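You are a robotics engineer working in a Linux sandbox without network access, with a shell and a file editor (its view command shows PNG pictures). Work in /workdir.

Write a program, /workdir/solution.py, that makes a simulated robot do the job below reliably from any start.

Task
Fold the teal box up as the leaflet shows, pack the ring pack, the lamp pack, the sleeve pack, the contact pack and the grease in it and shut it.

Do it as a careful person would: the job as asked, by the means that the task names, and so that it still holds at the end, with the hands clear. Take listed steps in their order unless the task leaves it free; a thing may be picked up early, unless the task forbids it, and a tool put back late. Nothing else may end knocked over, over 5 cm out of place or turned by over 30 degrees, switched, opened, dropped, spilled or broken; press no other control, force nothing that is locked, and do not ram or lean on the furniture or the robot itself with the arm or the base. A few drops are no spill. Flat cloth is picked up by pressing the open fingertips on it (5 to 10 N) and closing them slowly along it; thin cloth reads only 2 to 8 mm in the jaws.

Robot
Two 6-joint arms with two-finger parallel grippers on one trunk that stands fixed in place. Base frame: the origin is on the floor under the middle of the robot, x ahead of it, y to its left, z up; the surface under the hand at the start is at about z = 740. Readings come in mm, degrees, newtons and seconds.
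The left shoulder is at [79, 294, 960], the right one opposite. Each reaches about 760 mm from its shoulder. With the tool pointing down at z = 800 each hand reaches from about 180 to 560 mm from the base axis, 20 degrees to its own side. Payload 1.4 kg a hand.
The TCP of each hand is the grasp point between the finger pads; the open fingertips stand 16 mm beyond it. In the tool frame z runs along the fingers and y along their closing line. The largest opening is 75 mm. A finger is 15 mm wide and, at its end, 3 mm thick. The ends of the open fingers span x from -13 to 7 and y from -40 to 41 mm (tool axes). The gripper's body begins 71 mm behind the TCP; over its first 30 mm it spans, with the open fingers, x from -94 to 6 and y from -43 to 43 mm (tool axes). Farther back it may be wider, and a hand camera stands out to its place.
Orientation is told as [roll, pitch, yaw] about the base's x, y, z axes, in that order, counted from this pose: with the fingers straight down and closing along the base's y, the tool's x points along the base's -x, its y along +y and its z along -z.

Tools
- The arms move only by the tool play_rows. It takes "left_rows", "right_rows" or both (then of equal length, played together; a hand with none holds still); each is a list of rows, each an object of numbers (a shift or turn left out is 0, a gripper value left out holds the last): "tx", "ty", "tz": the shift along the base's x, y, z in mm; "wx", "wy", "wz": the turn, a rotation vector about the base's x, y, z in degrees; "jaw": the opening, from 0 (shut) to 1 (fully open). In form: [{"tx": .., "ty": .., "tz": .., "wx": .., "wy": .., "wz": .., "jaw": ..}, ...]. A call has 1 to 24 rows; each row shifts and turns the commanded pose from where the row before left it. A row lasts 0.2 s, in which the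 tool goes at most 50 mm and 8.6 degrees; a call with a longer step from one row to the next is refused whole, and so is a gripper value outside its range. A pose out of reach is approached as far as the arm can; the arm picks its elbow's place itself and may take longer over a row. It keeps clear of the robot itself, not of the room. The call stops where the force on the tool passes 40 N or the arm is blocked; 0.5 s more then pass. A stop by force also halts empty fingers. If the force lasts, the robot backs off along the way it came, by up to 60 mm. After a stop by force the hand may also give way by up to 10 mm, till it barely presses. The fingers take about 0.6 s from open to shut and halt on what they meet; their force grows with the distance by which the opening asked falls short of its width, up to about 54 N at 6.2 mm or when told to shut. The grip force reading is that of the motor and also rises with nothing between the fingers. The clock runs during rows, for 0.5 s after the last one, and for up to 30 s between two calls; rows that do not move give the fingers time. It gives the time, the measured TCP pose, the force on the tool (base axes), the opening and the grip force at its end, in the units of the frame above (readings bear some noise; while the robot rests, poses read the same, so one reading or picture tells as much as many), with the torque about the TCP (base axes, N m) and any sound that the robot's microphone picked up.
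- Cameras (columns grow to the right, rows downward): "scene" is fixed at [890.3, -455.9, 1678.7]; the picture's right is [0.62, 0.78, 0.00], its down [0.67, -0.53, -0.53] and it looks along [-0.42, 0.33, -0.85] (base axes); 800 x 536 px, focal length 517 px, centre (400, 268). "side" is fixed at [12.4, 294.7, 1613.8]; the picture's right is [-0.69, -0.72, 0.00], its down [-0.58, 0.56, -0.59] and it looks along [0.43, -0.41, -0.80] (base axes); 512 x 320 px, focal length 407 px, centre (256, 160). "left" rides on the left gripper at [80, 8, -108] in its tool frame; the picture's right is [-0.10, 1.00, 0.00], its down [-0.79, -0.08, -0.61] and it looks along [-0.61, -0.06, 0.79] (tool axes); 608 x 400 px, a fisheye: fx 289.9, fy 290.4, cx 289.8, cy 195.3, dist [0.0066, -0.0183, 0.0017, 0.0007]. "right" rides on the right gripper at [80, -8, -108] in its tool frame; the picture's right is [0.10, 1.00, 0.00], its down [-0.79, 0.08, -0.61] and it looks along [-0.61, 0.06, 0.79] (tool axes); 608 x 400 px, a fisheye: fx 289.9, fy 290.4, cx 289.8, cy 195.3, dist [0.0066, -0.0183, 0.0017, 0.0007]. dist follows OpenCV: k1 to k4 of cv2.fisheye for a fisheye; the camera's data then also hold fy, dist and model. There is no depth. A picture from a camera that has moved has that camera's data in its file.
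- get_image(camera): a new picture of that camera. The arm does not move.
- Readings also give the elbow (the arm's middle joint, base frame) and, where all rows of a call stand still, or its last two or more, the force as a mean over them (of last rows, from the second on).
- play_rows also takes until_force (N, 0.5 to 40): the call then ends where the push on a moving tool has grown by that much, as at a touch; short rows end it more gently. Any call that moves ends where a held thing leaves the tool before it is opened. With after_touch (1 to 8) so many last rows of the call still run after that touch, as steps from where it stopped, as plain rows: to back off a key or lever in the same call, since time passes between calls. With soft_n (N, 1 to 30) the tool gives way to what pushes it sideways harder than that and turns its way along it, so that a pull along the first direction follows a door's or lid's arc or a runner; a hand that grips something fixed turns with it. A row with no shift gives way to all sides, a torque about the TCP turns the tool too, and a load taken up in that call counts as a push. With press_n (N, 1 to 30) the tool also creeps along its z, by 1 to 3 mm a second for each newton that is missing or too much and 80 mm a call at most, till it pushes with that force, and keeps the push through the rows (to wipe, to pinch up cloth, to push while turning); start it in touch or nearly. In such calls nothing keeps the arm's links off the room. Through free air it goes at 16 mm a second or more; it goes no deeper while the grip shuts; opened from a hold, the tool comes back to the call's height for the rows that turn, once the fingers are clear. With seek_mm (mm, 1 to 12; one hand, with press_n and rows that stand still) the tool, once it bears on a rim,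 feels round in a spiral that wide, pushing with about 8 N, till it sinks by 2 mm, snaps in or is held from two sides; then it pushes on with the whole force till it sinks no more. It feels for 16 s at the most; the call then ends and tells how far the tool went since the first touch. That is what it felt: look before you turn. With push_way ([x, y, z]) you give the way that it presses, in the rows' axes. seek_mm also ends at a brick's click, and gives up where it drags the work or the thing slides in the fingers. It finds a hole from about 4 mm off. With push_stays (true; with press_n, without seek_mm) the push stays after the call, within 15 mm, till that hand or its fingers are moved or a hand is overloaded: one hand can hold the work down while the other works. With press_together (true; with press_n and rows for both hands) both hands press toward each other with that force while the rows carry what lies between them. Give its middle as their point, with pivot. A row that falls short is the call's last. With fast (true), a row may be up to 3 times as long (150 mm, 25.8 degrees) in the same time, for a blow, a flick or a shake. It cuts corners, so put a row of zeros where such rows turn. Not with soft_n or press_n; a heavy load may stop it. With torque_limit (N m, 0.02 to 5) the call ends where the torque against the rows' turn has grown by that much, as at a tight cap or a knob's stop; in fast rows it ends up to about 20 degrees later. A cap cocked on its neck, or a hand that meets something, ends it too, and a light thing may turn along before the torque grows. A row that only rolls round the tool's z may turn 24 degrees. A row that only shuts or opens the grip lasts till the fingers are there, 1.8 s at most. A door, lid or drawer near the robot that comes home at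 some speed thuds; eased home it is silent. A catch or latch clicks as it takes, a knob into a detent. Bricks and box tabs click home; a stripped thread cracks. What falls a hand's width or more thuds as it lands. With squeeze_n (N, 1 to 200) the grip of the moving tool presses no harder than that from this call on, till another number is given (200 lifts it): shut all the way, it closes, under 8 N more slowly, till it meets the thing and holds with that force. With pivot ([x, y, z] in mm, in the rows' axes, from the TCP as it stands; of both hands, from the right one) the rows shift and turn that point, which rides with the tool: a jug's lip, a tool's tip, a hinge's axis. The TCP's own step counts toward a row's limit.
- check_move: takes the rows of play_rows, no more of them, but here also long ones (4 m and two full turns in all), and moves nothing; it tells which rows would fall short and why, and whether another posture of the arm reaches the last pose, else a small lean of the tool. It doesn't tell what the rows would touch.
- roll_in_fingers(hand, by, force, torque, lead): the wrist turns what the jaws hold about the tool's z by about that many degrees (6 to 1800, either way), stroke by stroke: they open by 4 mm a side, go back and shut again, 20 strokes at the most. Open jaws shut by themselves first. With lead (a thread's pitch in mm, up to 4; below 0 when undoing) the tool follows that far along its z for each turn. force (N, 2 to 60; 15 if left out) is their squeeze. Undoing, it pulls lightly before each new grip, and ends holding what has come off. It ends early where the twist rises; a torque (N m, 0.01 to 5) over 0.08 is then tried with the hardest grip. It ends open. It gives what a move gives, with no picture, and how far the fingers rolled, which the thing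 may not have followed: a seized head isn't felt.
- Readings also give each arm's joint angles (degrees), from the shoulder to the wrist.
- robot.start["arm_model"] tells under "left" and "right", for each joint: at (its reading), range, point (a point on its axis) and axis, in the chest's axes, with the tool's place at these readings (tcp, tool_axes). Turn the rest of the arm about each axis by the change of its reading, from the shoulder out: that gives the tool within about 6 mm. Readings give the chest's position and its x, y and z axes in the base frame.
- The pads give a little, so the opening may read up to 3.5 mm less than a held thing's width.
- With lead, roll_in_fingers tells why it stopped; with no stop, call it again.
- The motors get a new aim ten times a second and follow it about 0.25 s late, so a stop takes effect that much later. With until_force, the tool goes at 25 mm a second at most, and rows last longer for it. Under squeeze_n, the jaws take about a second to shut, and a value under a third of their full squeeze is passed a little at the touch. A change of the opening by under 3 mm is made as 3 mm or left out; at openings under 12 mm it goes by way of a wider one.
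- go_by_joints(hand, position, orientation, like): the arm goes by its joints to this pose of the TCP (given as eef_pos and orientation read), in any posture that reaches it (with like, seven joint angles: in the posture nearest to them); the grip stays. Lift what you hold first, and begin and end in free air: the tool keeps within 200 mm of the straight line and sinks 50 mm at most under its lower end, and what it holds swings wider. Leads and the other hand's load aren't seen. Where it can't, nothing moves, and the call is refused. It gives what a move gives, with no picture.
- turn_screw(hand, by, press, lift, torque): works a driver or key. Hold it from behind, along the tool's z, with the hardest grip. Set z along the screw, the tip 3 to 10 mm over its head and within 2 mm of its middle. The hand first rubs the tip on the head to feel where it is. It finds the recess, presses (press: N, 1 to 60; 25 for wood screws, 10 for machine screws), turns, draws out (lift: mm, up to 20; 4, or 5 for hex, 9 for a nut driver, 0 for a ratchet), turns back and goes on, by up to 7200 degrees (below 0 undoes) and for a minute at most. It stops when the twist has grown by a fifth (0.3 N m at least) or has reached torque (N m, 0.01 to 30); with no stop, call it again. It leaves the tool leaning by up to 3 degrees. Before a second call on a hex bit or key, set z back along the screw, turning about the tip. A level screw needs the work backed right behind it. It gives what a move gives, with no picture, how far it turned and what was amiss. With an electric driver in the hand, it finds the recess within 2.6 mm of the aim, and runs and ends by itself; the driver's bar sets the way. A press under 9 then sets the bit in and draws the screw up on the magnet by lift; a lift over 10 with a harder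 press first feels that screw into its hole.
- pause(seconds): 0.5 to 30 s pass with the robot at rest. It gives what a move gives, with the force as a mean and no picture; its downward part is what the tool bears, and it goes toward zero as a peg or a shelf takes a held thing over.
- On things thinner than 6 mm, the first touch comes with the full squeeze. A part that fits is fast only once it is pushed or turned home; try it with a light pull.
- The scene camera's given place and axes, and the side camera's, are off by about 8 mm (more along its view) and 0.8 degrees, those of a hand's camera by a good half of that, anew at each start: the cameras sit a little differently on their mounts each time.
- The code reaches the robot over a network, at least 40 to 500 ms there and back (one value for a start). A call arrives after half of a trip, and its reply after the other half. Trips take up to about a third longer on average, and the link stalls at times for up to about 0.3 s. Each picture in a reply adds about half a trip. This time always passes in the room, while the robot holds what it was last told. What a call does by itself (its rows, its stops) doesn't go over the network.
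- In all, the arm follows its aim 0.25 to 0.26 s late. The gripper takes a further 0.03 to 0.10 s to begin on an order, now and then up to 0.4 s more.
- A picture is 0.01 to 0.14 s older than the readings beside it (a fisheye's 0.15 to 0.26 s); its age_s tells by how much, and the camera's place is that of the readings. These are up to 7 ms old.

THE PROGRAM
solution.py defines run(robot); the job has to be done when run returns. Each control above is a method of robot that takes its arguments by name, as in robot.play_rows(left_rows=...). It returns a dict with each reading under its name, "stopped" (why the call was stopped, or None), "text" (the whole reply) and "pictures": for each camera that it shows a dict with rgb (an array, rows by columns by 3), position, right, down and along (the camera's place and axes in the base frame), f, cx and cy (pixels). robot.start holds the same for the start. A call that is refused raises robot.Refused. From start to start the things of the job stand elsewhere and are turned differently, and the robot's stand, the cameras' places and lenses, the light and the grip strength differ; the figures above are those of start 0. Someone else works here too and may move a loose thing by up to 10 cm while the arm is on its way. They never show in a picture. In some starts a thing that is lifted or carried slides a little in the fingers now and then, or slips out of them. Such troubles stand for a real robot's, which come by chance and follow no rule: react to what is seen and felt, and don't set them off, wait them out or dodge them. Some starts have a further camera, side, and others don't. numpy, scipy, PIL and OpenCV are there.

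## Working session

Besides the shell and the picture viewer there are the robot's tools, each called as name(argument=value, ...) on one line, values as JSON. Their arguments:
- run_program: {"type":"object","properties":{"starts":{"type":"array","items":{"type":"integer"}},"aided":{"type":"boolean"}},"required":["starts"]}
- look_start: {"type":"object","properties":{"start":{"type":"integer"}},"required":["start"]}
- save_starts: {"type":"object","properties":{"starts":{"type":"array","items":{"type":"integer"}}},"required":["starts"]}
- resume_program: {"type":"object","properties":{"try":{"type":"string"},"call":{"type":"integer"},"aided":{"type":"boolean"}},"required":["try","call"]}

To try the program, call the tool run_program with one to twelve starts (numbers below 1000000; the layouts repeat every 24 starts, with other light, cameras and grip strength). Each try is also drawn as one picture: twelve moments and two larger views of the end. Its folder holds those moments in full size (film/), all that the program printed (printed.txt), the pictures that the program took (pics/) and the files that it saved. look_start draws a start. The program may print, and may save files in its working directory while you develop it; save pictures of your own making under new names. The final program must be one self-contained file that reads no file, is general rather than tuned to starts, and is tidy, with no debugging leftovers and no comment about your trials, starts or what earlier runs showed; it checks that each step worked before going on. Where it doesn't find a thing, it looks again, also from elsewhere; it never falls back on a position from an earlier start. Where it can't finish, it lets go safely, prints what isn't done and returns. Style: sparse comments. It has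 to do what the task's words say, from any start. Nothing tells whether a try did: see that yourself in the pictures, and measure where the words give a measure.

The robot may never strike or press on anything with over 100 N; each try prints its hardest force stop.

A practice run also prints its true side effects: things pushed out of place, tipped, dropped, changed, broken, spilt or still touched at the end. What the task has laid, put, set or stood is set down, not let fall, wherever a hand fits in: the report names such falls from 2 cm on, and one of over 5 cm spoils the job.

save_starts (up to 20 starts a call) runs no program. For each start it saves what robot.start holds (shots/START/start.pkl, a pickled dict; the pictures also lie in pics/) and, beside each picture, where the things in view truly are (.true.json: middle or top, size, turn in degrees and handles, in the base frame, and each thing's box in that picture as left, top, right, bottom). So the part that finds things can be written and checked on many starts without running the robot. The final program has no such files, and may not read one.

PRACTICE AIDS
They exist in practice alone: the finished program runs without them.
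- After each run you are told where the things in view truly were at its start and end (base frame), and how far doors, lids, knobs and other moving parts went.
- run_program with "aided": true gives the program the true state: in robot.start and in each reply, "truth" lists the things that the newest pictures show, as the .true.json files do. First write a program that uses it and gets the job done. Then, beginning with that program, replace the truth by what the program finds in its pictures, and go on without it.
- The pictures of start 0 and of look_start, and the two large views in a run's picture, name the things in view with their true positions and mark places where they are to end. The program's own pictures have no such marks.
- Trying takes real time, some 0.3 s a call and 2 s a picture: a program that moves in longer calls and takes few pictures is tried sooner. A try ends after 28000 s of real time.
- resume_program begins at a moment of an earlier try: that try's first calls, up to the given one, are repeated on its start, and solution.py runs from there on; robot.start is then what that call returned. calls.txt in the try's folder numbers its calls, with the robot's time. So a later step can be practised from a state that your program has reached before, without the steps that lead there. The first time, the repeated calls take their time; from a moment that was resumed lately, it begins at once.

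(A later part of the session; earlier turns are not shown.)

```bash
cd /workdir; ls; wc -l src/*; cat src/f_fold.py
```

```text
dev
geo.py
keep
pics
runs
shots
solution.py
src
src_old_ctx9
start0
view
  285 src/a_core.py
   76 src/b_model.py
  283 src/c_vision.py
  130 src/d_hands.py
  282 src/e_goods.py
  497 src/f_fold.py
  107 src/g_job.py
 1660 total
# ---------------------------------------------------------------- folding

GRIP_X = 30   # where along the front wall the left hand works


def ear_way(s, splay, ramp, side, ear, jaw=None):
    """The left hand on a front ear, with the blank's front end raised to a ramp."""
    T, S = turn(X, -ramp), turn(Y, -s * side) @ turn(X, -ear)
    p = vec(0, 139, 1.5) + T @ (vec(s * 101.5, -222, 0) + S @ vec(s * 33, -39, 0))
    return Way(p, T @ S @ turn(Z, -s * splay) @ np.array([-s * X, s * Z, Y]).T, jaw, at=TIP)


def side_way(angle, press=0):
    S = turn(Y, 90 - angle)
    return Way(vec(101.5, 35, 1.5) + S @ Z * 28, S @ astride(0, -90, 0, -20), force=-Z * press, at=TIP)


def rolling_way(front, inner, r, roll, pitch, jaw, push):
    """The left hand's inner finger on the inner wall, r from its crease."""
    def along(a):
        return turn(X, -a) @ -Y

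    normal = along(front + inner + 90)
    p = vec(GRIP_X, -86.8, 1.5) + along(front) * 52.9 + along(front + min(inner, 90)) * 6.8 + along(front + inner) * r
    return Way(p - normal * 1.5, astride(270, -90, roll, pitch), jaw, normal * push, finger(-1, jaw))


def hooking_way(front, roll, pitch, jaw):
    """The left hand's outer finger under the front wall."""
    p = vec(GRIP_X, -86.8, 1.5) + turn(X, -front) @ vec(0, -42, -2)
    return Way(p, astride(270, -90, roll, pitch), jaw, turn(X, -front) @ Z * 2.5, finger(1, jaw))


def wall_way(x, pitch, z=26):
    return Way(vec(x, -83.3, z), astride(270, -90, 0, pitch), at=TIP)


def tipped(way, roll, nose):
    """The waypoint, carried along as the tray is tipped on its side's edge and on its front edge."""
    T, O = turn(Y, roll) @ turn(X, nose), vec(103 * np.sign(roll), -88, 0)
    return Way(O + T @ (way.point - O), T @ way.R, way.jaw, way.force, way.at)


def lid_way(back, lid, tilt, along, x, off=5, force=None):
    """The right hand's fingertips on the lid's outside."""
    p = vec(0, 86.4, 1.5) + turn(X, back) @ Y * 52.8 + turn(X, back + lid) @ vec(x, along, -off)
    return Way(p, astride(np.interp(lid, (12, 54), (15, 55)), 90, -tilt, 0), force=force, at=TIP)


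class Folder(Goods):
    def __init__(self, robot):
        super().__init__(robot)
        self.doubled = self.tucked = False

    # -------- the flat blank

    def purchase(self, h, spots, shift, spin):
        """Where a fingertip takes the blank, and the share of the way that it goes before it creeps off the card."""
        def rate(p):
            creep = (turn(Z, spin) @ p + shift - p)[:2] * .33 + 1e-6
            share = min(1, *((np.where(creep > 0, (86, 290), (-86, -186)) - p[:2]) / creep))
            return share - max(self.radial(h, p)[1] - 600, 0) / 60 - np.linalg.norm(p[:2] - spots[0]) / 500, share, p

        return max((rate(vec(*spot, CARD)) for spot in spots), key=lambda rated: rated[0])[1:]

    def bring(self, x, y, yaw, slack=16):
        """Slides the blank under the fingertips of both hands."""
        for attempt in range(8):
            shift, spin = self.offset(x, y, yaw)
            if np.linalg.norm(shift) < slack + attempt and abs(spin) < (slack + attempt) / 3:
                return
            pull, twirl = shift * 1.3 + unit(shift) * 3, spin * 1.55 + np.sign(spin)
            takes = {"left": self.purchase("left", list(itertools.product((70, 35, 0, -35), (-170, -145, -120))), pull, twirl),
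                     "right": self.purchase("right", list(itertools.product((-50, 0, 50), (130, 180, 230))), pull, twirl)}
            share = min(take[0] for take in takes.values())
            n = int((np.linalg.norm(pull) / 24 + abs(twirl) / 6) * share) + 2
            paths = {h: [turn(Z, twirl * k) @ p + pull * k for k in np.linspace(0, share, n + 1)] for h, (_, p) in takes.items()}
            self.rise(*HANDS)
            self.fly(**{h: [Way(P[0] + Z * 90, self.lean(h, P[0]), 0, at=TIP)] for h, P in paths.items()})
            self.go(**{h: landing(P[0]) + [Way(P[0], force=-Z * 9)]
                       + [Way(b, self.lean(h, b), force=unit(b - a) * 5 - Z * 9) for a, b in zip(P, P[1:])]
                       + [Way(force=-Z * 9), Way(), Way(P[-1] + Z * 25), Way(P[-1] + Z * 100)] for h, P in paths.items()})
            self.put(*self.world(shift * share)[:2], self.state[BOX][2] + spin * share)
            self.look("right", 0, 160, 16 + np.linalg.norm(shift) / 6 + abs(spin) / 2)
            self.look("left", 0, -120, 0)
        raise Trouble("the blank could not be slid into place")

    def crack(self, s):
        """One fingertip holds the side down while the other takes its front ear up a little."""
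        edge = vec(124 * s, -152.5, -1.5)

        def posture(body, roll, pitch, jaw, press, y):
            return Way(vec(edge[0], y, 0), astride(270, body, roll, pitch), None, -Z * press, finger(np.sign(body), jaw))

        body, low = self.easiest("right", lambda body, pitch: [posture(body, -8, pitch, 75, 0, -71), posture(body, 15, pitch, 70, 18, -58)],
                                 lambda body, pitch: abs(pitch) * .3 + (body > 0), (90, -90), range(-24, 25, 4))
        top, high = self.easiest("right", lambda top, pitch: [posture(body, top, pitch, 55, 11, -63)],
                                 lambda top, pitch: abs(pitch - low) * .1 + (50 - top) * .4, (50, 42), range(-16, 17, 4))
        inner = np.sign(body)

        def way(roll, span, jaw, press):
            R = astride(270, body, roll, np.interp(roll, (15, top), (low, high)))
            return Way(pin, R, jaw, (Y * .1 - Z) * press, finger(inner, span))

        self.fly(right=[Way(edge + Z * 95, astride(270, body, -8, low), 75, at=finger(-inner, 75))])
        self.go(right=landing(edge) + [Way(edge + Y * k, force=Y * 2 - Z * 2.5) for k in (0, 6, 12)])
        self.urge("right", Way(edge + Y * 10, force=Y * 2 - Z * 2.5), Y, 9, 2, 30)
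        pin = self.tip("right", finger(inner, 75)) * [1, 1, 0] + Z * 3
        self.go(right=[way(-4, 75, 75, 6), way(-4, 75, 75, 20)], step=25)
        self.go(right=[way(-4, 72, 0, 20)] * 5, squeeze_n=8)
        span, roll = self.opening("right"), -4
        if span > 45:
            with contextlib.suppress(Trouble):
                self.go(right=[way(roll := a, np.interp(a, (-4, top), (span, span - 14)), 0, np.interp(a, (15, top), (20, 11)))
                               for a in np.linspace(-4, top, 10)[1:]])
        self.go(right=[way(roll, w, 75, 3) for w in np.linspace(self.opening("right"), 75, 4)[1:]]
                + [Way(pin + Z * 25), Way(pin + Z * 110, way(15, 0, 0, 0).R)], squeeze_n=200)
        self.measure("right", END[s] + " front ear", 15, 12, 90 * s, -70, 8)

    def twist(self, s):
        """The left hand takes the ear by its faces, lifts the blank's front end and turns the side up."""
        ear = END[s] + " front ear"
        place = max(BENCH[0], np.polyval(self.edge, -70) + 170) if s > 0 else BENCH[0], *BENCH[1:]
        self.bring(*place, 8)
        for _ in range(5):
            if self.angles[ear] < 12:
                self.bring(*place, 14)
                self.park("left")
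                self.rise("right")
                self.crack(s)
        if self.angles[ear] < 8:
            raise Trouble(f"the {ear} stays flat")
        self.hold("right", vec(0, 200, 3), 24)
        self.look("left", 60 * s, -110)
        # Left bent inward, the ear would dig into the front wall when the side is laid over.
        flex = 125 if s > 0 else 20
        turns = [(22 * k, 0, 30 * (1 - k)) for k in (.3, .6, 1)] + [
            (22, a, min(abs(a - flex) * .8 - 22, 0)) for a in (*range(5, 126, 15), 125, 105, 85)]
        splay, = self.easiest("left", lambda splay: [ear_way(s, splay, *at) for at in [(0, 0, 30)] + turns[2::2] + turns[11:12]],
                              lambda splay: abs(splay - 4) / 5, range(-8, 21, 4))
        grip = ear_way(s, splay, 0, 0, 30, 34)
        self.fly(left=[Way(grip.point + vec(0, -60, 60), grip.R, 34, at=TIP)])
        self.go(left=[Way(grip.point + vec(0, -58, 22)), Way(grip.point + vec(0, -42, 8))], step=12)
        self.trim("left")
        self.go(left=[Way(grip.point + vec(0, -30, 3)), grip], step=10)
        self.expect(ear, 10, 12)
        self.pinch("left", ear)
        self.go(left=[ear_way(s, splay, *at) for at in turns], step=30)
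        rest = ear_way(s, splay, 22, 65, 0)
        self.go(left=[rest] + [Way(jaw=22)] * 3 + [backed(rest, 35, 22), Way(backed(rest, 35, 22).point + Z * 50)])
        self.expect(ear, 0, 12)
        self.measure("left", END[s] + " side", 60, 25, 60 * s, -60, 8)

    def lay(self, name, along, press, dwell):
        """The right hand lays a standing flap right over, so that it springs back to upright."""
        O, out = crease(name)
        O, e = O + Y * along, heading(out)
        start = O + e * 45 + Z * 30
        body, roll, pitch = self.easiest(
            "right", lambda *how: [Way(p, astride(out, *how), at=TIP) for p in (start, start + Z * 60, O - e * 50)],
            lambda body, roll, pitch: (abs(roll + 10) + abs(pitch)) / 10, (90, -90), range(-30, 31, 10), range(-30, 31, 10))
        self.fly(right=[Way(start + Z * 65, astride(out, body, roll, pitch), 0, at=TIP)])
        self.go(right=[Way(start), Way(O + e * 15 + Z * 30)], step=15)
        extra = self.urge("right", Way(O - e * 15 + Z * 30, force=-e * 2.5 - Z), -e, 0, 3, 30)
        extra = self.urge("right", Way(O - e * 28 + Z * 21, force=-e * 3 - Z * 3), -e, extra, 3, 30)
        self.go(right=[Way(O - e * (29 + extra * k) + Z * z, force=-e * f - Z * 5) for z, k, f in ((15, .8, 2.2), (10, .6, 1.4), (6, .4, .7))]
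                + [Way(force=-Z * press)] * dwell, step=6)
        self.go(right=[Way(O + e * x + Z * z) for x, z in ((-20, 25), (10, 38), (35, 50), (35, 100))], step=20)

    def set_side(self, s):
        self.bring(*BENCH)
        self.hold("left", vec(0, -170, 3), 24)
        self.look("right", 60 * s, 40)
        self.lay(END[s] + " side", 0, 10, 8)
        self.expect(END[s] + " front ear", 0, 10)
        self.measure("right", END[s] + " side", 80, 20, 60 * s, 40, 8)

    def sweep(self, h, s, t, first, last):
        """Shut fingertips, low on the ear, swing it round the side's end."""
        O = vec(s * 101.5, t * 83, 16)

        def point(a, off):
            return O + turn(Z, s * t * a) @ vec(s * off, t * 39, 0)

        def slant(a, p):
            toward = 180 + t * 90 + s * t * np.interp(a, (0, 170), (-15, 25))
            return self.easiest(h, lambda body, tilt: [Way(p, tool(body, tilt, body), at=TIP)],
                                lambda body, tilt: abs(body - toward) * .12 + abs(tilt - 40) * .2,
                                range(110 + t * 90, 251 + t * 90, 10), (26, 33, 40, 46))

        start, ends = point(first, 34), (first, 90, last)
        slants = np.array([slant(first, start), slant(90, point(90, 5)), slant(last, point(last, 5))])
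        ways = []
        for a in (*range(first, last - 5, 15), last):
            body, tilt = (np.interp(a, ends, column) for column in slants.T)
            ways.append(Way(point(a, 5), tool(body, tilt, body), force=unit(point(a, 0) - point(a, 5)) * np.interp(a, (130, 174), (1.5, 3))))
        self.fly(**{h: [Way(start + Z * 80, ways[0].R, 0, at=TIP)]})
        self.go(**{h: [Way(start + Z * 10), Way(start)] + ways + [Way(force=ways[-1].force)] * 4}, step=20)
        back = [Way(way.point, way.R) for way in ways[-2:0:-2]]
        self.go(**{h: back + [Way(start, ways[0].R), Way(start + Z * 85)]}, step=25)

    def fold_ear(self, s, t):
        h = "right" if t > 0 else "left"
        self.bring(*BENCH)
        if t > 0:
            self.hold("left", vec(0, -170, 3), 24)
        else:
            self.hold("right", vec(0, 62, 3), 24, tool(200, 24, 235))
        name = END[s] + (" back ear" if t > 0 else " front ear")
        # Swept farther, the ear would push its side outward, and it would no longer spring against the front wall.
        self.sweep(h, s, t, 0, 136 if (s, t) == (1, -1) else 112)
        self.measure(h, name, 65, 30, 60 * s, 110 * t, 6)

    def expect_front(self, *angles, doubt=35):
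        for name, angle in zip(("front", "rim", "inner"), angles):
            self.expect(name, angle, doubt)

    def roll_front(self):
        """The right hand keeps the near side upright while the left rolls the front wall over the ears."""
        def rolling(front, inner, r, *rest):
            ahead = max(bent + 4 - inner, 0)
            return rolling_way(front, inner + ahead, r - ahead * .4, *rest)

        self.bring(*BENCH)
        self.rise(*HANDS)
        self.look("right", 40, 40)
        front, bent = self.angles["front"], self.angles["rim"] + self.angles["inner"]
        hooked = bent > 46
        grip, jaw = side_way(80), 40 * hooked
        self.fly(right=[backed(grip, 75, 45)], left=[Way(vec(GRIP_X, -250, 110), astride(270, -90, -56, 0), jaw, at=finger(1, jaw))])
        self.go(right=[grip], left=[Way(vec(GRIP_X, -240, 45))], step=20)
        self.pinch("right", "near side")
        if front < 25:
            O, T = vec(-60, 330, 0), rotvec(unit(vec(-1, -.3, 0)) * 4.5)
            self.go(right=[Way(O + T @ (grip.point - O), T @ grip.R)], step=8)
        self.go(left=[Way(vec(GRIP_X, -215, 12)), Way(vec(GRIP_X, -180, 10))], step=15)
        # Leaning out, the side holds its ear high enough for the front wall to push it in.
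        self.go(right=[grip, side_way(72, 16)], left=[Way(vec(GRIP_X, -178, 20))], step=8)
        self.expect_front(50, 40, 40)
        for end in END.values():
            self.expect(end + " front ear", 78, 9)
        if hooked:
            first = [hooking_way(*row) for row in ((35, -56, 0, 40), (50, -54, -2, 40), (62, -50, -5, 40), (74, -46, -10, 40))]
            then = [hooking_way(*row) for row in ((84, -42, -16, 40), (92, -36, -22, 42), (92, -28, -24, 46), (92, -18, -24, 48))]
        else:
            first = [rolling(front, inner, 33, roll, pitch, 0, 1.5) for front, inner, roll, pitch in (
                (20, 8, -56, 0), (30, 8, -52, 0), (40, 8, -48, 0), (50, 10, -44, -2), (62, 12, -40, -5), (74, 14, -34, -8))]
            then = [rolling(*row) for row in (
                (87, 18, 36, -28, -11, 15, 2), (90, 32, 36, -24, -14, 30, 3), (90, 46, 38, -21, -16, 45, 3.5),
                (90, 60, 40, -18, -20, 54, 4), (90, 75, 42, -15, -24, 56, 5))]
        self.go(left=first, step=15)
        # Leaning in, it would stand in the rim's way.
        self.go(right=[side_way(90, 16)] * 2, step=8)
        self.go(left=then, step=15)
        self.turn_inner_wall_down(90 if hooked else 74)
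        with contextlib.suppress(Trouble):
            self.go(right=[Way(), Way(), Way(jaw=35), Way(), Way(), Way(vec(101, 58, 40), astride(0, -90, 0, -27)),
                           Way(vec(101, 70, 66), astride(-7, -90, 0, -27)), Way(vec(110, 92, 110), astride(-15, -90, 0, -24))], step=25)
        self.park("right")

    def turn_inner_wall_down(self, inner):
        """Goes by how far the finger has sunk. Easing off frees an ear that has got under the wall."""
        def way(inner, push):
            return rolling_way(90, inner, 40, np.interp(inner, (75, 140), (-15, -5)), -24, 15 + 40 * np.sin(np.radians(inner)), push)

        for push in range(5, 14):
            self.go(left=[way(inner + more, push) for more in (7, 14, 21, 28, 28)], step=10)
            if self.tip("left", finger(1, self.opening("left")))[1] < -119:
                raise Trouble("the front wall fell back")
            sunk = 56 - self.tip("left", self.want["left"].at)[2]
            inner = 90 + np.degrees(np.arcsin(np.clip(sunk / 40, -.4, .9)))
            if inner > 110:
                break
            self.go(left=[way(inner - 15, 0), Way()], step=10)
        else:
            raise Trouble("the inner wall sticks")
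        for z in (8, 1, -6, -12, -18):
            self.go(left=[Way(vec(GRIP_X, -78, z), astride(270, -90, -4, -24), 36, -Z * 3, TIP)], step=6)
            if self.tip("left")[2] < 13:
                break
        self.go(left=[Way(vec(GRIP_X, -83, 8), jaw=0, force=-Z * 2)] * 5, squeeze_n=200)

    def press_tabs(self, x, pitch, z):
        """Pinching the double wall lightly, the left hand leans along it till the gripper's rail bears on the rim."""
        self.go(left=[Way(jaw=0)] * 2, squeeze_n=8)
        self.go(left=[wall_way(x + (42 - x) * k, pitch + (20 - pitch) * k, z + (23 - z) * k * k) for k in np.linspace(0, 1, 7)[1:]])
        for press in (18, 28, 35, 41):
            if press < 30 or self.clicks < 2:
                self.go(left=[Way(force=-Z * press, at=vec(-88, 0, -72))] * 5, step=8)
        self.go(left=[Way(force=self.axes.T @ self.want["left"].force)] * 24)
        self.go(left=[Way(at=TIP), Way()] + [Way(jaw=75)] * 4 + [Way(vec(GRIP_X, -83, 110))], step=15, squeeze_n=200)
        self.holding.clear()

    def lock_front(self):
        """The front wall stays up only once it has been doubled; else it springs half open."""
        upright, self.doubled = self.doubled and self.angles["front"] > 78, False
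        if upright:
            self.take_wall()
        else:
            if self.angles["front"] > 65:
                self.expect_front(48, 45, 10, doubt=20)
                self.look("left", 0, -20)
            self.roll_front()
        if not 6 < self.opening("left") < 13:
            raise Trouble("the inner wall is not down")
        self.doubled = True
        self.expect_front(70, 65, 60)
        self.slide(self.grip(), 405, -85, 205)
        self.press_tabs(*((35, -15, 26) if upright else (GRIP_X, -24, 9)))
        doubt = 2 if self.clicks else 35
        self.expect_front(90, 80, 100, doubt=doubt)
        for end, part in itertools.product(END.values(), (" side", " front ear")):
            self.expect(end + part, 90, doubt)
        self.look("left", 0, -60, 12)

    # -------- the tray

    def take_wall(self):
        """The left hand grips the front wall, unless it does already."""
        if self.holding.get("left") != "wall" or self.opening("left") < 3:
            self.look("left", 0, -60)
            grip = wall_way(*self.easiest("left", lambda *how: [wall_way(*how), backed(wall_way(*how), 75, 44)],
                                          lambda x, pitch: abs(x - 25) / 10 + abs(pitch + 12) / 4, (25, 45), (-12, -20, -27)))
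            self.fly(left=[backed(grip, 80, 44)])
            self.go(left=[grip], step=20)
            self.pinch("left", "front wall")
            self.holding["left"] = "wall"
        return self.grip()

    def grip(self):
        return Way(self.local(self.want["left"].point), self.axes.T @ self.want["left"].R, at=TIP)

    def leave_wall(self):
        self.go(left=[Way(jaw=40)] * 3 + [Way(self.tip("left") + Z * 85)])
        del self.holding["left"]

    def slide(self, grip, x, y, yaw):
        shift, spin = self.offset(x, y, yaw)
        n = int(np.linalg.norm(shift) / 25 + abs(spin) / 5) + 2
        ways = [Way(turn(Z, spin * k) @ grip.point + shift * k + Z * 3, turn(Z, spin * k) @ grip.R, at=TIP)
                for k in np.linspace(0, 1, n)[1:]]
        self.go(left=ways + [Way(ways[-1].point - Z * 3)], step=25)
        self.put(x, y, yaw)

    def move_tray(self, x, y, yaw):
        """Slides the tray by its front wall and keeps hold of it."""
        for _ in range(3):
            shift, spin = self.offset(x, y, yaw)
            if np.linalg.norm(shift) < 14 and abs(spin) < 5:
                break
            grip = self.take_wall()
            self.slide(grip, x, y, yaw)
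            if np.linalg.norm(grip.R[:, 2] - wall_way(25, -12).R[:, 2]) > .1:
                self.leave_wall()
            self.look("right", 0, 170, 12)
        return self.take_wall()

    def face_tray(self):
        """Looks at the tray, and slides it back if it has been pushed from where it is packed."""
        self.look("left", 0, -40)
        shift, spin = self.offset(*PACKING)
        if np.linalg.norm(shift) > 40 or abs(spin) > 15:
            self.move_tray(*PACKING)
            self.park("right")
            self.leave_wall()
            self.look("left", 0, -40)

    def bend(self, name, place, first, last, pitch, most):
        """With the tray tipped so that the lid is in the air, the right hand turns one of its flaps up."""
        grip = self.move_tray(*place)
        O, out = crease(name)

        def face(angle, r=22, sag=0):
            u = turn(heading(out - 90), angle) @ heading(out)
            return Way(O + u * r - Z * sag, astride(out, 90, angle - 90, pitch), at=TIP)

        def attitude(k):
            return vec(*first) * (1 - k) + vec(*last) * k

        self.go(left=[tipped(grip, *attitude(0) * k) for k in (.25, .5, .75, 1)], step=20)
        start = Way(tipped(face(0, 30, 8), *first).point, tipped(face(38), *first).R, at=TIP)
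        self.fly(right=[backed(start, 60, 64)])
        self.go(right=[backed(start, 30, 64), start], step=20)
        self.go(right=[Way(jaw=0)] * 2 + [tipped(face(38, sag=8), *first)] * 4, squeeze_n=200)
        self.expect(name, 30, 30)
        if self.opening("right") > 1.2:
            shares, rest = np.linspace(0, 1, (most - 38) // 7 + 1)[1:], .56 * most
            self.go(right=[tipped(face(38 + (most - 38) * k, sag=8 * (1 - k)), *attitude(k)) for k in shares],
                    left=[tipped(grip, *attitude(k)) for k in shares])
            self.go(right=[tipped(face(a), *last) for a in np.linspace(most, rest, 10)[1:]] + [Way(jaw=30)] * 3
                    + [tipped(face(rest, 67), *last)])
            self.go(right=[Way(self.tip("right") + Z * 40)])
            self.go(left=[tipped(grip, *attitude(1) * k) for k in (.6, .3, 0)], step=20)
            self.expect(name, rest, 25)
        else:
            self.go(right=[Way(jaw=50)] * 2 + [backed(start, 70, 50)])
            self.go(left=[tipped(grip, *attitude(0) * k) for k in (.75, .5, .25, 0)], step=20)
            self.park("right")
            self.leave_wall()
        self.look("right", O[0] * .6, min(O[1], 260), 10)

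    def set_back_ears(self):
        """With the sides locked, the back ears can be swept far enough to stay clear of the back wall."""
        self.move_tray(*CREASING)
        self.go(left=[Way(force=-Z * 10)])
        for s in (-1, 1):
            self.sweep("right", s, 1, 45, 174)
            self.expect(END[s] + " back ear", 92, 6)
        self.go(left=[Way()])

    def set_wings(self):
        self.move_tray(*CREASING)
        self.park("right")
        self.leave_wall()
        p = vec(45, 25, 3)
        a = self.radial("left", p)[0]
        tilt, = self.easiest("left", lambda tilt: [Way(p + Z * up, tool(a, tilt, a), at=TIP) for up in (0, 95)],
                             lambda tilt: tilt / 2, range(6, 31, 4))
        self.hold("left", p, 28, tool(a, tilt, a))
        for s in (-1, 1):
            name = END[s] + " wing"
            if self.angles[name] <= 84:
                self.look("right", 0, 240, 6)
                self.lay(name, -5, 9, 12)
                self.expect(name, 85, 25)
        self.park("right")
        self.look("left", 40, 130, 8)

    def slip_under_lid(self, p, grip=None):
        """The right hand comes down beside the lid and reaches under it. Given a grip, the left tips the tray for that."""
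        beside = p + heading(15) * 65
        self.fly(right=[Way(beside + Z * 120, astride(15, 90, -52, 0), 0, at=TIP)])
        if grip:
            self.go(left=[tipped(grip, 0, nose) for nose in (4, 8, 12, 16, 19)], step=15)
        self.go(right=[Way(beside + Z * 8), Way(p)], step=20)

    def raise_back(self):
        grip, p = self.move_tray(*PACKING), vec(62, 220, 16)
        self.slip_under_lid(p, grip)
        self.go(left=[tipped(grip, 0, nose) for nose in (14, 8, 4, 0)] + [Way(force=-Z * 6)], right=[Way(p + Z * 25)], step=10)
        self.expect("back", 35, 25)
        self.expect("lid", 3, 8)
        self.go(right=[lid_way(back, back / 7, 52, 75, 55) for back in (25, 40, 55, 70, 82)]
                + [lid_way(90, 20, 52, 75, 55, force=-Y * 1.5)] + [Way(force=-Y * 1.5)] * 16, step=20)
        self.go(right=[lid_way(back, lid, 52, 100, 55, 22) for back, lid in ((75, 10), (55, 5), (42, 0))] + [Way(vec(150, 270, 150))],
                left=[Way()], step=20)
        self.park("right")
        self.leave_wall()
        self.look("left", 0, 20, 14)

    def shut(self):
        """The left hand stops the tray, then tucks the flap in while the right brings the lid down."""
        self.tucked = False
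        self.face_tray()
        nail = vec(-6, 0, 16)
        self.fly(left=[Way(vec(10, -125, 120), tool(90, 52, 90), 70, at=nail)])
        self.go(left=[Way(vec(10, -110, 46)), Way(vec(10, -88, 46))], step=15)
        self.slip_under_lid(vec(62, 230, 25))
        self.expect("back", 60, 30)
        self.expect("lid", 50, 35)
        self.go(right=[lid_way(back, back / 7, 52, along, x) for back, along, x in ((28, 100, 55), (42, 105, 55), (56, 115, 45), (70, 125, 35))], step=20)
        self.go(right=[lid_way(82, 12, 50, 130, 25), lid_way(88, 24, 46, 130, 15)], left=[Way(force=Y)], step=20)
        self.go(right=[lid_way(88, 36, 42, 125, 12, 3), lid_way(88, 48, 38, 115, 12, 3)], step=15)
        self.go(left=[Way(vec(10, -130, 50)), Way(vec(10, -125, 75), tool(90, 40, 90))], step=20)
        self.tucked = self.tuck(63) or self.tuck(63, True) or self.tuck(59, True)
        if self.tucked:
            self.go(right=[Way(force=-Z * 12)] * 20, step=10)
            self.go(right=[Way(), Way(self.tip("right") + Z * 10), Way(self.tip("right") + Z * 110)], step=15)
        else:
            self.go(right=[lid_way(*row) for row in ((90, 66, 34, 95, 12, 10), (88, 48, 38, 115, 12, 12), (80, 36, 46, 130, 15, 16),
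                                                     (60, 28, 52, 115, 45, 22), (35, 20, 52, 100, 55, 30))]
                    + [Way(vec(150, 270, 150))], step=20)
        self.park("right")
        for name, angle in (("back", 35), ("lid", 30), ("flap", 65)):
            self.expect(name, *((90, 15) if self.tucked else (angle, 25)))
        self.look("left", 0, 0, 14)

    def tuck(self, lid, from_above=False):
        """With the lid at that angle, the left hand turns the flap in. A flap left outside keeps the lid from going down."""
        self.go(right=[lid_way(90, 56, 36, 105, 12, 2, -Z)], step=10)
        if from_above:
            self.go(left=[Way(vec(10, -135, 142))], step=20)
        extra = self.urge("right", lid_way(90, lid, 34, 95, 12, 2, -Z * 1.5), -Z, 0, 2)
        self.go(left=[Way(vec(10, -100, 130)), Way(vec(10, -96, 96))] * from_above + [Way(vec(10, -90, 76))], step=10)
        self.urge("left", Way(vec(10, -68, 76), force=Y * 2), Y, 0, 2)
        self.urge("right", lid_way(90, 79, 32, 95, 12, 2, -Z * 2.5), -Z, extra, 2, 14)
        self.go(left=[Way(vec(10, -100, 80)), Way(vec(10, -140, 100))], step=15)
        self.go(right=[lid_way(90, 90, 30, 95, 12, 1.5, -Z * 5)], step=8)
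        return self.tip("right")[2] < 59

    def is_shut(self):
        """The lid went all the way down, it still lies there, and none of the goods shows."""
        if not self.tucked or self.angles["back"] + self.angles["lid"] < 166:
            return False
        self.fly(left=self.above("left", vec(0, 0, 0)))
        view = self.view("left")
        return not any(self.in_tray(x, y) for name in GOODS for _, x, y, _ in view.spot(name, self.camera(view), TABLE + CARD))
```

```bash
cd /workdir; cat src/g_job.py; cat dev/build.py; cat dev/ed.py
```

```text
# ---------------------------------------------------------------- the job

class Job(Folder):
    def let_go(self):
        """Opens whatever grips, draws the hands back along their fingers and takes them away."""
        self.holding.clear()
        for h in HANDS:
            with contextlib.suppress(Trouble):
                self.relax(h)
                self.go(**{h: [Way(), Way()]}, step=15)
                self.relax(h)
                jaw = 75 if self.opening(h) > 1 else 14
                clear = backed(Way(self.tip(h), self.axes.T @ self.want[h].R, at=TIP), 35, jaw)
                away = [clear, Way(clear.point + Z * max(110 - clear.point[2], 0))] if self.tip(h)[2] < 110 else []
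                self.go(**{h: [Way(jaw=jaw)] * 4 + away}, step=20, squeeze_n=200)
        for h in HANDS:
            with contextlib.suppress(Trouble, self.robot.Refused):
                self.park(h)
                self.restate(h)

    def persist(self, what, step, done=None, tries=3):
        """Repeats a step till it shows as done. Without a check, getting through it is enough."""
        self.doing = what
        for _ in range(tries):
            try:
                step()
                if done is None or done():
                    return
            except Trouble as trouble:
                print(f"{what}: {trouble}")
                self.let_go()
                for h, moved in zip(HANDS if self.clicks else HANDS[::-1], (20, 0)):
                    self.look(h, 0, 140 if h == "right" else -20, moved)
                    self.park(h)
                if done and done():
                    return
        raise Trouble("it failed every time")

    def stands(self, name, least):
        return lambda: self.angles[name] > least

    def fold_tray(self):
        for s in END:
            self.persist(f"raising the {END[s]} side", lambda: self.twist(s), self.stands(END[s] + " side", 42), 4)
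        for s in END:
            self.persist(f"creasing the {END[s]} side", lambda: self.set_side(s), self.stands(END[s] + " side", 67 - 3 * s))
        for t, ear in ((1, " back ear"), (-1, " front ear")):
            for s in (-1, 1):
                self.persist(f"folding the {END[s]}{ear}", lambda: self.fold_ear(s, t), self.stands(END[s] + ear, 35))
        self.persist("rolling the front wall over", self.lock_front, lambda: self.clicks > 0, 5)

    def fold_lid(self):
        for name, *how in (("near wing", (421, -135, 193), (-19, 12), (11, 1), 0, 125),
                           ("flap", (437, -31, 164), (0, 20), (0, 2), 3, 134),
                           ("far wing", (460, -43, 141), (45, 0), (2, 7), 14, 135)):
            self.persist(f"bending the {name}", lambda: self.bend(name, *how), self.stands(name, 48), 4)
        self.persist("creasing the back ears", self.set_back_ears)
        self.persist("creasing the wings", self.set_wings, lambda: min(self.angles["near wing"], self.angles["far wing"]) > 84)
        self.persist("raising the back wall", self.raise_back, self.stands("back", 15))

    def pack(self, name):
        """What has slipped from the fingers and fallen into the tray is taken up again and set in its place."""
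        for _ in range(7):
            self.face_tray()
            if not self.take_up(name, range(0, 36, 7)):
                if self.packed(name):
                    return
                if self.can_fetch(name) and not self.best_grip(name, ANY_LEAN, -2.5):
                    self.fetch(name)
                else:
                    self.set_aside(name, region(oblong(self.state[BOX], -125, -115, 125, 380)))
                continue
            slot = vec(*GOODS[name][4], CARD)

            def ways(pitch):
                return [Way(slot + Z * up, tool(90, pitch, 90), at=TIP) for up in (5, 80)]

            lean = np.degrees(np.arccos(-self.want["left"].R[2, 2]))
            pitch, = self.easiest("left", ways, lambda pitch: abs(pitch - lean) / 7, (7, 14, 21))
            set_down = self.carry_to(name, self.world(slot), self.axes @ tool(90, pitch, 90), 78)
            self.fly(left=[Way(jaw=75)] + self.above("left", slot * [1, .5, 1] + Y * 18))
            if not self.find(name, [self.view("left")], TABLE + CARD, 7):
                self.hunt(name)
            if set_down and self.packed(name):
                return
        raise Trouble(f"the {name} could not be packed")

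    def work(self):
        self.doing = "finding the things"
        self.survey()
        self.persist("clearing the table", self.clear_bench, tries=5)
        self.fold_tray()
        self.fold_lid()
        for name in GOODS:
            self.persist(f"packing the {name}", lambda: self.pack(name), lambda: self.packed(name))
        self.persist("shutting the lid", self.shut, self.is_shut, 4)
        self.park(*HANDS)


def run(robot):
    job = Job(robot)
    try:
        job.work()
    except Exception as trouble:
        with contextlib.suppress(robot.Refused):
            job.let_go()
        print(f"Not done: {job.doing} ({trouble}), and all that comes after it.")
"""dev: exec the src parts into one namespace and add logging"""
import glob,os,re,sys,pickle,time,inspect
def source(parts=None):
    return '\n\n'.join(open(f).read() for f in sorted(glob.glob('/workdir/src/[a-z]_*.py')) if parts is None or os.path.basename(f)[0] in parts)
TN={'right front ear':('RFe','near front ear'),'left front ear':('LFe','far front ear'),'right back ear':('RBe','near back ear'),'left back ear':('LBe','far back ear'),'right side':('R','near side'),'left side':('L','far side'),'front wall':('F','front'),'wall top':('T','rim'),'inner wall':('I','inner'),'back wall':('B','back'),'lid':('Lid','lid'),'right lid wing':('Rw','near wing'),'left lid wing':('Lw','far wing'),'lid flap':('Flap','flap')}
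SH={v[1]:v[0] for v in TN.values()}
SKIP=('play','go','fly','call','urge','shut_jaws','pinch','view','<lambda>','<genexpr>','<listcomp>')
def logged(Base,ns,HELP=False,RESUME=None,UNTIL=None,LIMIT=150,FAULTS={}):
    import numpy as np
    np.set_printoptions(precision=1,suppress=True,linewidth=200)
    wrap=ns['wrap']; BOX=ns['BOX']
    class G(Base):
        def __init__(s,robot):
            sys.stdout=open('out.txt','w',buffering=1); s.no=int(re.search(r'start(\d+)',os.getcwd()).group(1)); s.T={}; s.n=0; s.pics=[]; s.seen=[]; s.states={}; s.old={}; s.stepno=0; s.t0=time.time(); s.npic=0; s.skip=0
            if RESUME:
                run,s.skip=RESUME; s.robot=robot
                d=pickle.loads(pickle.load(open(glob.glob(f'/workdir/runs/{run}_*/states.pkl')[0] if len(run)==3 else f'/workdir/runs/{run}/states.pkl','rb'))[s.skip])
                s.want={h:ns['Way']() for h in ns['HANDS']}; s.arms={h:ns['Arm'](h) for h in ns['HANDS']}
                for h,w in d.pop('want').items(): s.want[h].__dict__.update(w)
                for h,m in d.pop('arms').items(): s.arms[h].__dict__.update(m)
                s.__dict__.update(d); s.stepno=0
            else: super().__init__(robot)
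        def survey(s):
            if not s.skip:
                super().survey()
                print('edge',s.edge,'goods',{n[:2]:s.gerr(n) for n in s.goods}); pickle.dump((s.bare,s.tall,s.goods,s.edge),open('map.pkl','wb')); s.save()
        def gerr(s,n):
            if n not in s.T: return s.goods[n].round()
            t=s.T[n]; return np.r_[s.goods[n][:2]-t['centre'][:2],wrap(2*(s.goods[n][2]-t['yaw']))/2*(n!='grease')].round().astype(int)
        def find(s,name,views,*a,**k):
            r=super().find(name,views,*a,**k)
            if len(views)==1: print('  find',name,(s.goods[name].round(),s.gerr(name)) if r else 'NONE')
            return r
        def persist(s,what,*a,**k):
            s.stepno+=1
            if s.stepno<s.skip: return
            s.states[s.stepno]=pickle.dumps(dict({k:v for k,v in s.__dict__.items() if k not in('robot','pics','states','read','want','arms','skip','t0','npic')},want={h:w.__dict__ for h,w in s.want.items()},arms={h:m.__dict__ for h,m in s.arms.items()},read={k:v for k,v in s.read.items() if k!='pictures'}))
            s.save()
            if UNTIL and (s.stepno>=UNTIL if isinstance(UNTIL,int) else UNTIL in what) or os.path.exists('stop'): raise StopIteration
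            print(f"== {s.stepno} {what} after #{s.n} real {(time.time()-s.t0)/60:.0f}")
            return super().persist(what,*a,**k)
        def fault(s,name):
            f=s.__dict__.setdefault('faults',list(FAULTS.get(s.no,())))
            if name in f: f.remove(name); print('FAULT',name); return True
        def roll_front(s):
            super().roll_front()
            if s.fault('spring'): raise ns['Trouble']('injected')
        def go(s,*a,**k):
            f=sys._getframe(1).f_code.co_name
            if f=='turn_inner_wall_down' and (s.fault('mid') or k['left'][0].jaw==36 and s.fault('late') or k['left'][0].jaw==0 and s.fault('low')): raise ns['Trouble']('injected')
            if f=='roll_front' and len(k.get('right',()))==2 and k['right'][0] is k['right'][1] and s.fault('early'): raise ns['Trouble']('injected')
            return super().go(*a,**k)
        def pack(s,name):
            if name=='contact pack' and s.fault('shove'): s.move_tray(425,-95,180); s.park('right'); s.leave_wall()
            return super().pack(name)
        def urge(s,h,way,u,*a):
            if h=='left' and 'shut' in s.doing and s.fault('tuck'): return
            return super().urge(h,way,u,*a)
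        def trim(s,h):
            if 'packing' in s.doing and sys._getframe(1).f_code.co_name=='carry_to' and s.fault('carry'): raise ns['Trouble']('injected')
            return super().trim(h)
        def take(s,r):
            if 'truth' in r: s.seen=[t['name'] for t in r['truth']]
            for t in r.get('truth',[]): s.T[t['name']]=t
            return super().take(r)
        def true_angles(s): return {TN[n[9:]][1]:t['now'] for n,t in s.T.items() if n[9:] in TN and 'now' in t and n in s.seen}
        def fit(s,view,rough=False):
            pre=pickle.dumps((s.state,s.cov,s.angles,s.doubt)); s.quality=(0,0)
            ok=super().fit(view,rough); b=s.T.get('teal box'); A=s.true_angles()
            s.pics.append(dict(pic={k:v for k,v in view.picture.items() if k!='rgb'},png=ns['cv2'].imencode('.png',view.picture['rgb'])[1],hand=view.hand,q=getattr(view,'q',None),pre=pre,rough=rough,n=s.n,box=b and (*b['centre'][:2],b['yaw']),A=A,T={n:s.T[n] for n in ns['GOODS'] if n in s.T}))
            o=f"  fit {view.hand} {'ok' if ok else 'BAD'} {s.quality[0]}/{s.quality[1]}"
            if b:
                e=np.r_[s.state[BOX][:2]-b['centre'][:2],wrap(s.state[32]-b['yaw'])]; bad={n:a for n,a in A.items() if abs(s.angles[n]-a)>7}
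                o+=f" e{e} "+' '.join(f"{SH[n]}:{s.angles[n]:.0f}/{a:.0f}" for n,a in bad.items())
                if HELP and s.stepno:
                    if not ok or np.hypot(*e[:2])>12 or abs(e[2])>3:
                        o+=' HELPED'; s.state,s.cov,_,_=pickle.loads(pre); s.cov[30:,:]=0; s.cov[:,30:]=0; s.cov[BOX,BOX]=np.diag([9,9,1.]); s.put(*b['centre'][:2],b['yaw']); ok=True
                        for h,m in s.arms.items(): m.errors=s.state[ns['SLOT'][h]].copy()
                    s.angles.update(bad)
            else: o+=f" {s.state[BOX]} "+' '.join(f"{SH[n]}:{a:.0f}" for n,a in s.angles.items() if n!='base' and abs(a-s.old.get(n,0))>5); s.old.update(s.angles)
            print(re.sub(r' +',' ',o).replace('[ ','[')); return ok
        def call(s,name,**a):
            if os.path.exists('halt') or time.time()-s.t0>LIMIT*60: raise StopIteration
            r=super().call(name,**a); s.n+=1
            if name=='get_image': return r
            r['text']=re.sub(r'stops so far.*','',r['text'])
            ex=[l[:110] for l in r['text'].split('\n') if l and not re.match(r'(time|left_|right_|chest|left joints|right joints|stopped|taken)',l)]
            hs=[h for h in s.arms if h+'_rows' in a]
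            f=sys._getframe(1)
            while f.f_code.co_name in SKIP: f=f.f_back
            o=f"#{s.n} {f.f_code.co_name} t={s.read['time']:.0f} {'STOP '+r['stopped'][:70] if r.get('stopped') else ''} {ex or ''}"
            for h in hs:
                w=s.want[h]; t=s.tip(h,w.at); o+=f" {h[0]}{t.round().astype(int)} e{(t-s.local(w.point)).round().astype(int)} F{(s.read[h+'_ft_force']@s.axes).round().astype(int)} o{s.read[h+'_opening']:.0f}/{s.read[h+'_finger_force']:.0f}"
            b=s.T.get('teal box')
            if b:
                d=f"{b['centre'][0]:.0f},{b['centre'][1]:.0f},{b['yaw']%360:.0f}"+(f" t{b['tilt']} z{b['centre'][2]:.0f}" if b['tilt'] or b['centre'][2]>742 else '')
                o+=' | '+(d if d!=s.old.get('box') else '')+' '; s.old['box']=d
                now={SH[n]:round(v) for n,v in s.true_angles().items()}
                now.update({n[:2]:'{:.0f},{:.0f},{:.0f}'.format(*s.T[n]['centre'])+(f"t{s.T[n]['tilt']}" if s.T[n]['tilt'] else '') for n in ns['GOODS'] if n in s.T})
                o+=' '.join(f"{k}={v}" for k,v in now.items() if v!=s.old.get(k,0)); s.old.update(now)
            print(re.sub(r' +',' ',o).replace('[ ','['),flush=True)
            return r
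        def save(s): pickle.dump(s.pics,open('pics.pkl','wb')); pickle.dump(s.states,open('states.pkl','wb'))
        def work(s):
            try: super().work(); print('DONE real',(time.time()-s.t0)/60)
            except StopIteration: print('HALTED')
            except ns['Trouble']: raise
            except Exception: import traceback; traceback.print_exc(file=sys.stdout)
            finally: s.save()
    return G
def make(**k):
    """writes a dev solution.py: frozen source + logging"""
    open('/workdir/solution.py','w').write(source().replace("        if matched.sum() < 25","        self.quality = matched.sum(), against.sum()\n        if matched.sum() < 25")+f"\n\nimport sys; sys.path.insert(0,'/workdir/dev'); import build; Job=build.logged(Job,globals(),**{k!r})\n")
if __name__=='__main__':
    if sys.argv[1:]==['final']: open('/workdir/solution.py','w').write(source())
    else: make(**eval('dict('+','.join(sys.argv[1:])+')'))
def sub(p,*pairs):
    p='/workdir/src/'+p; s=open(p).read()
    for a,b in pairs:
        assert s.count(a)==1,(p,a,s.count(a)); s=s.replace(a,b)
    open(p,'w').write(s)
```

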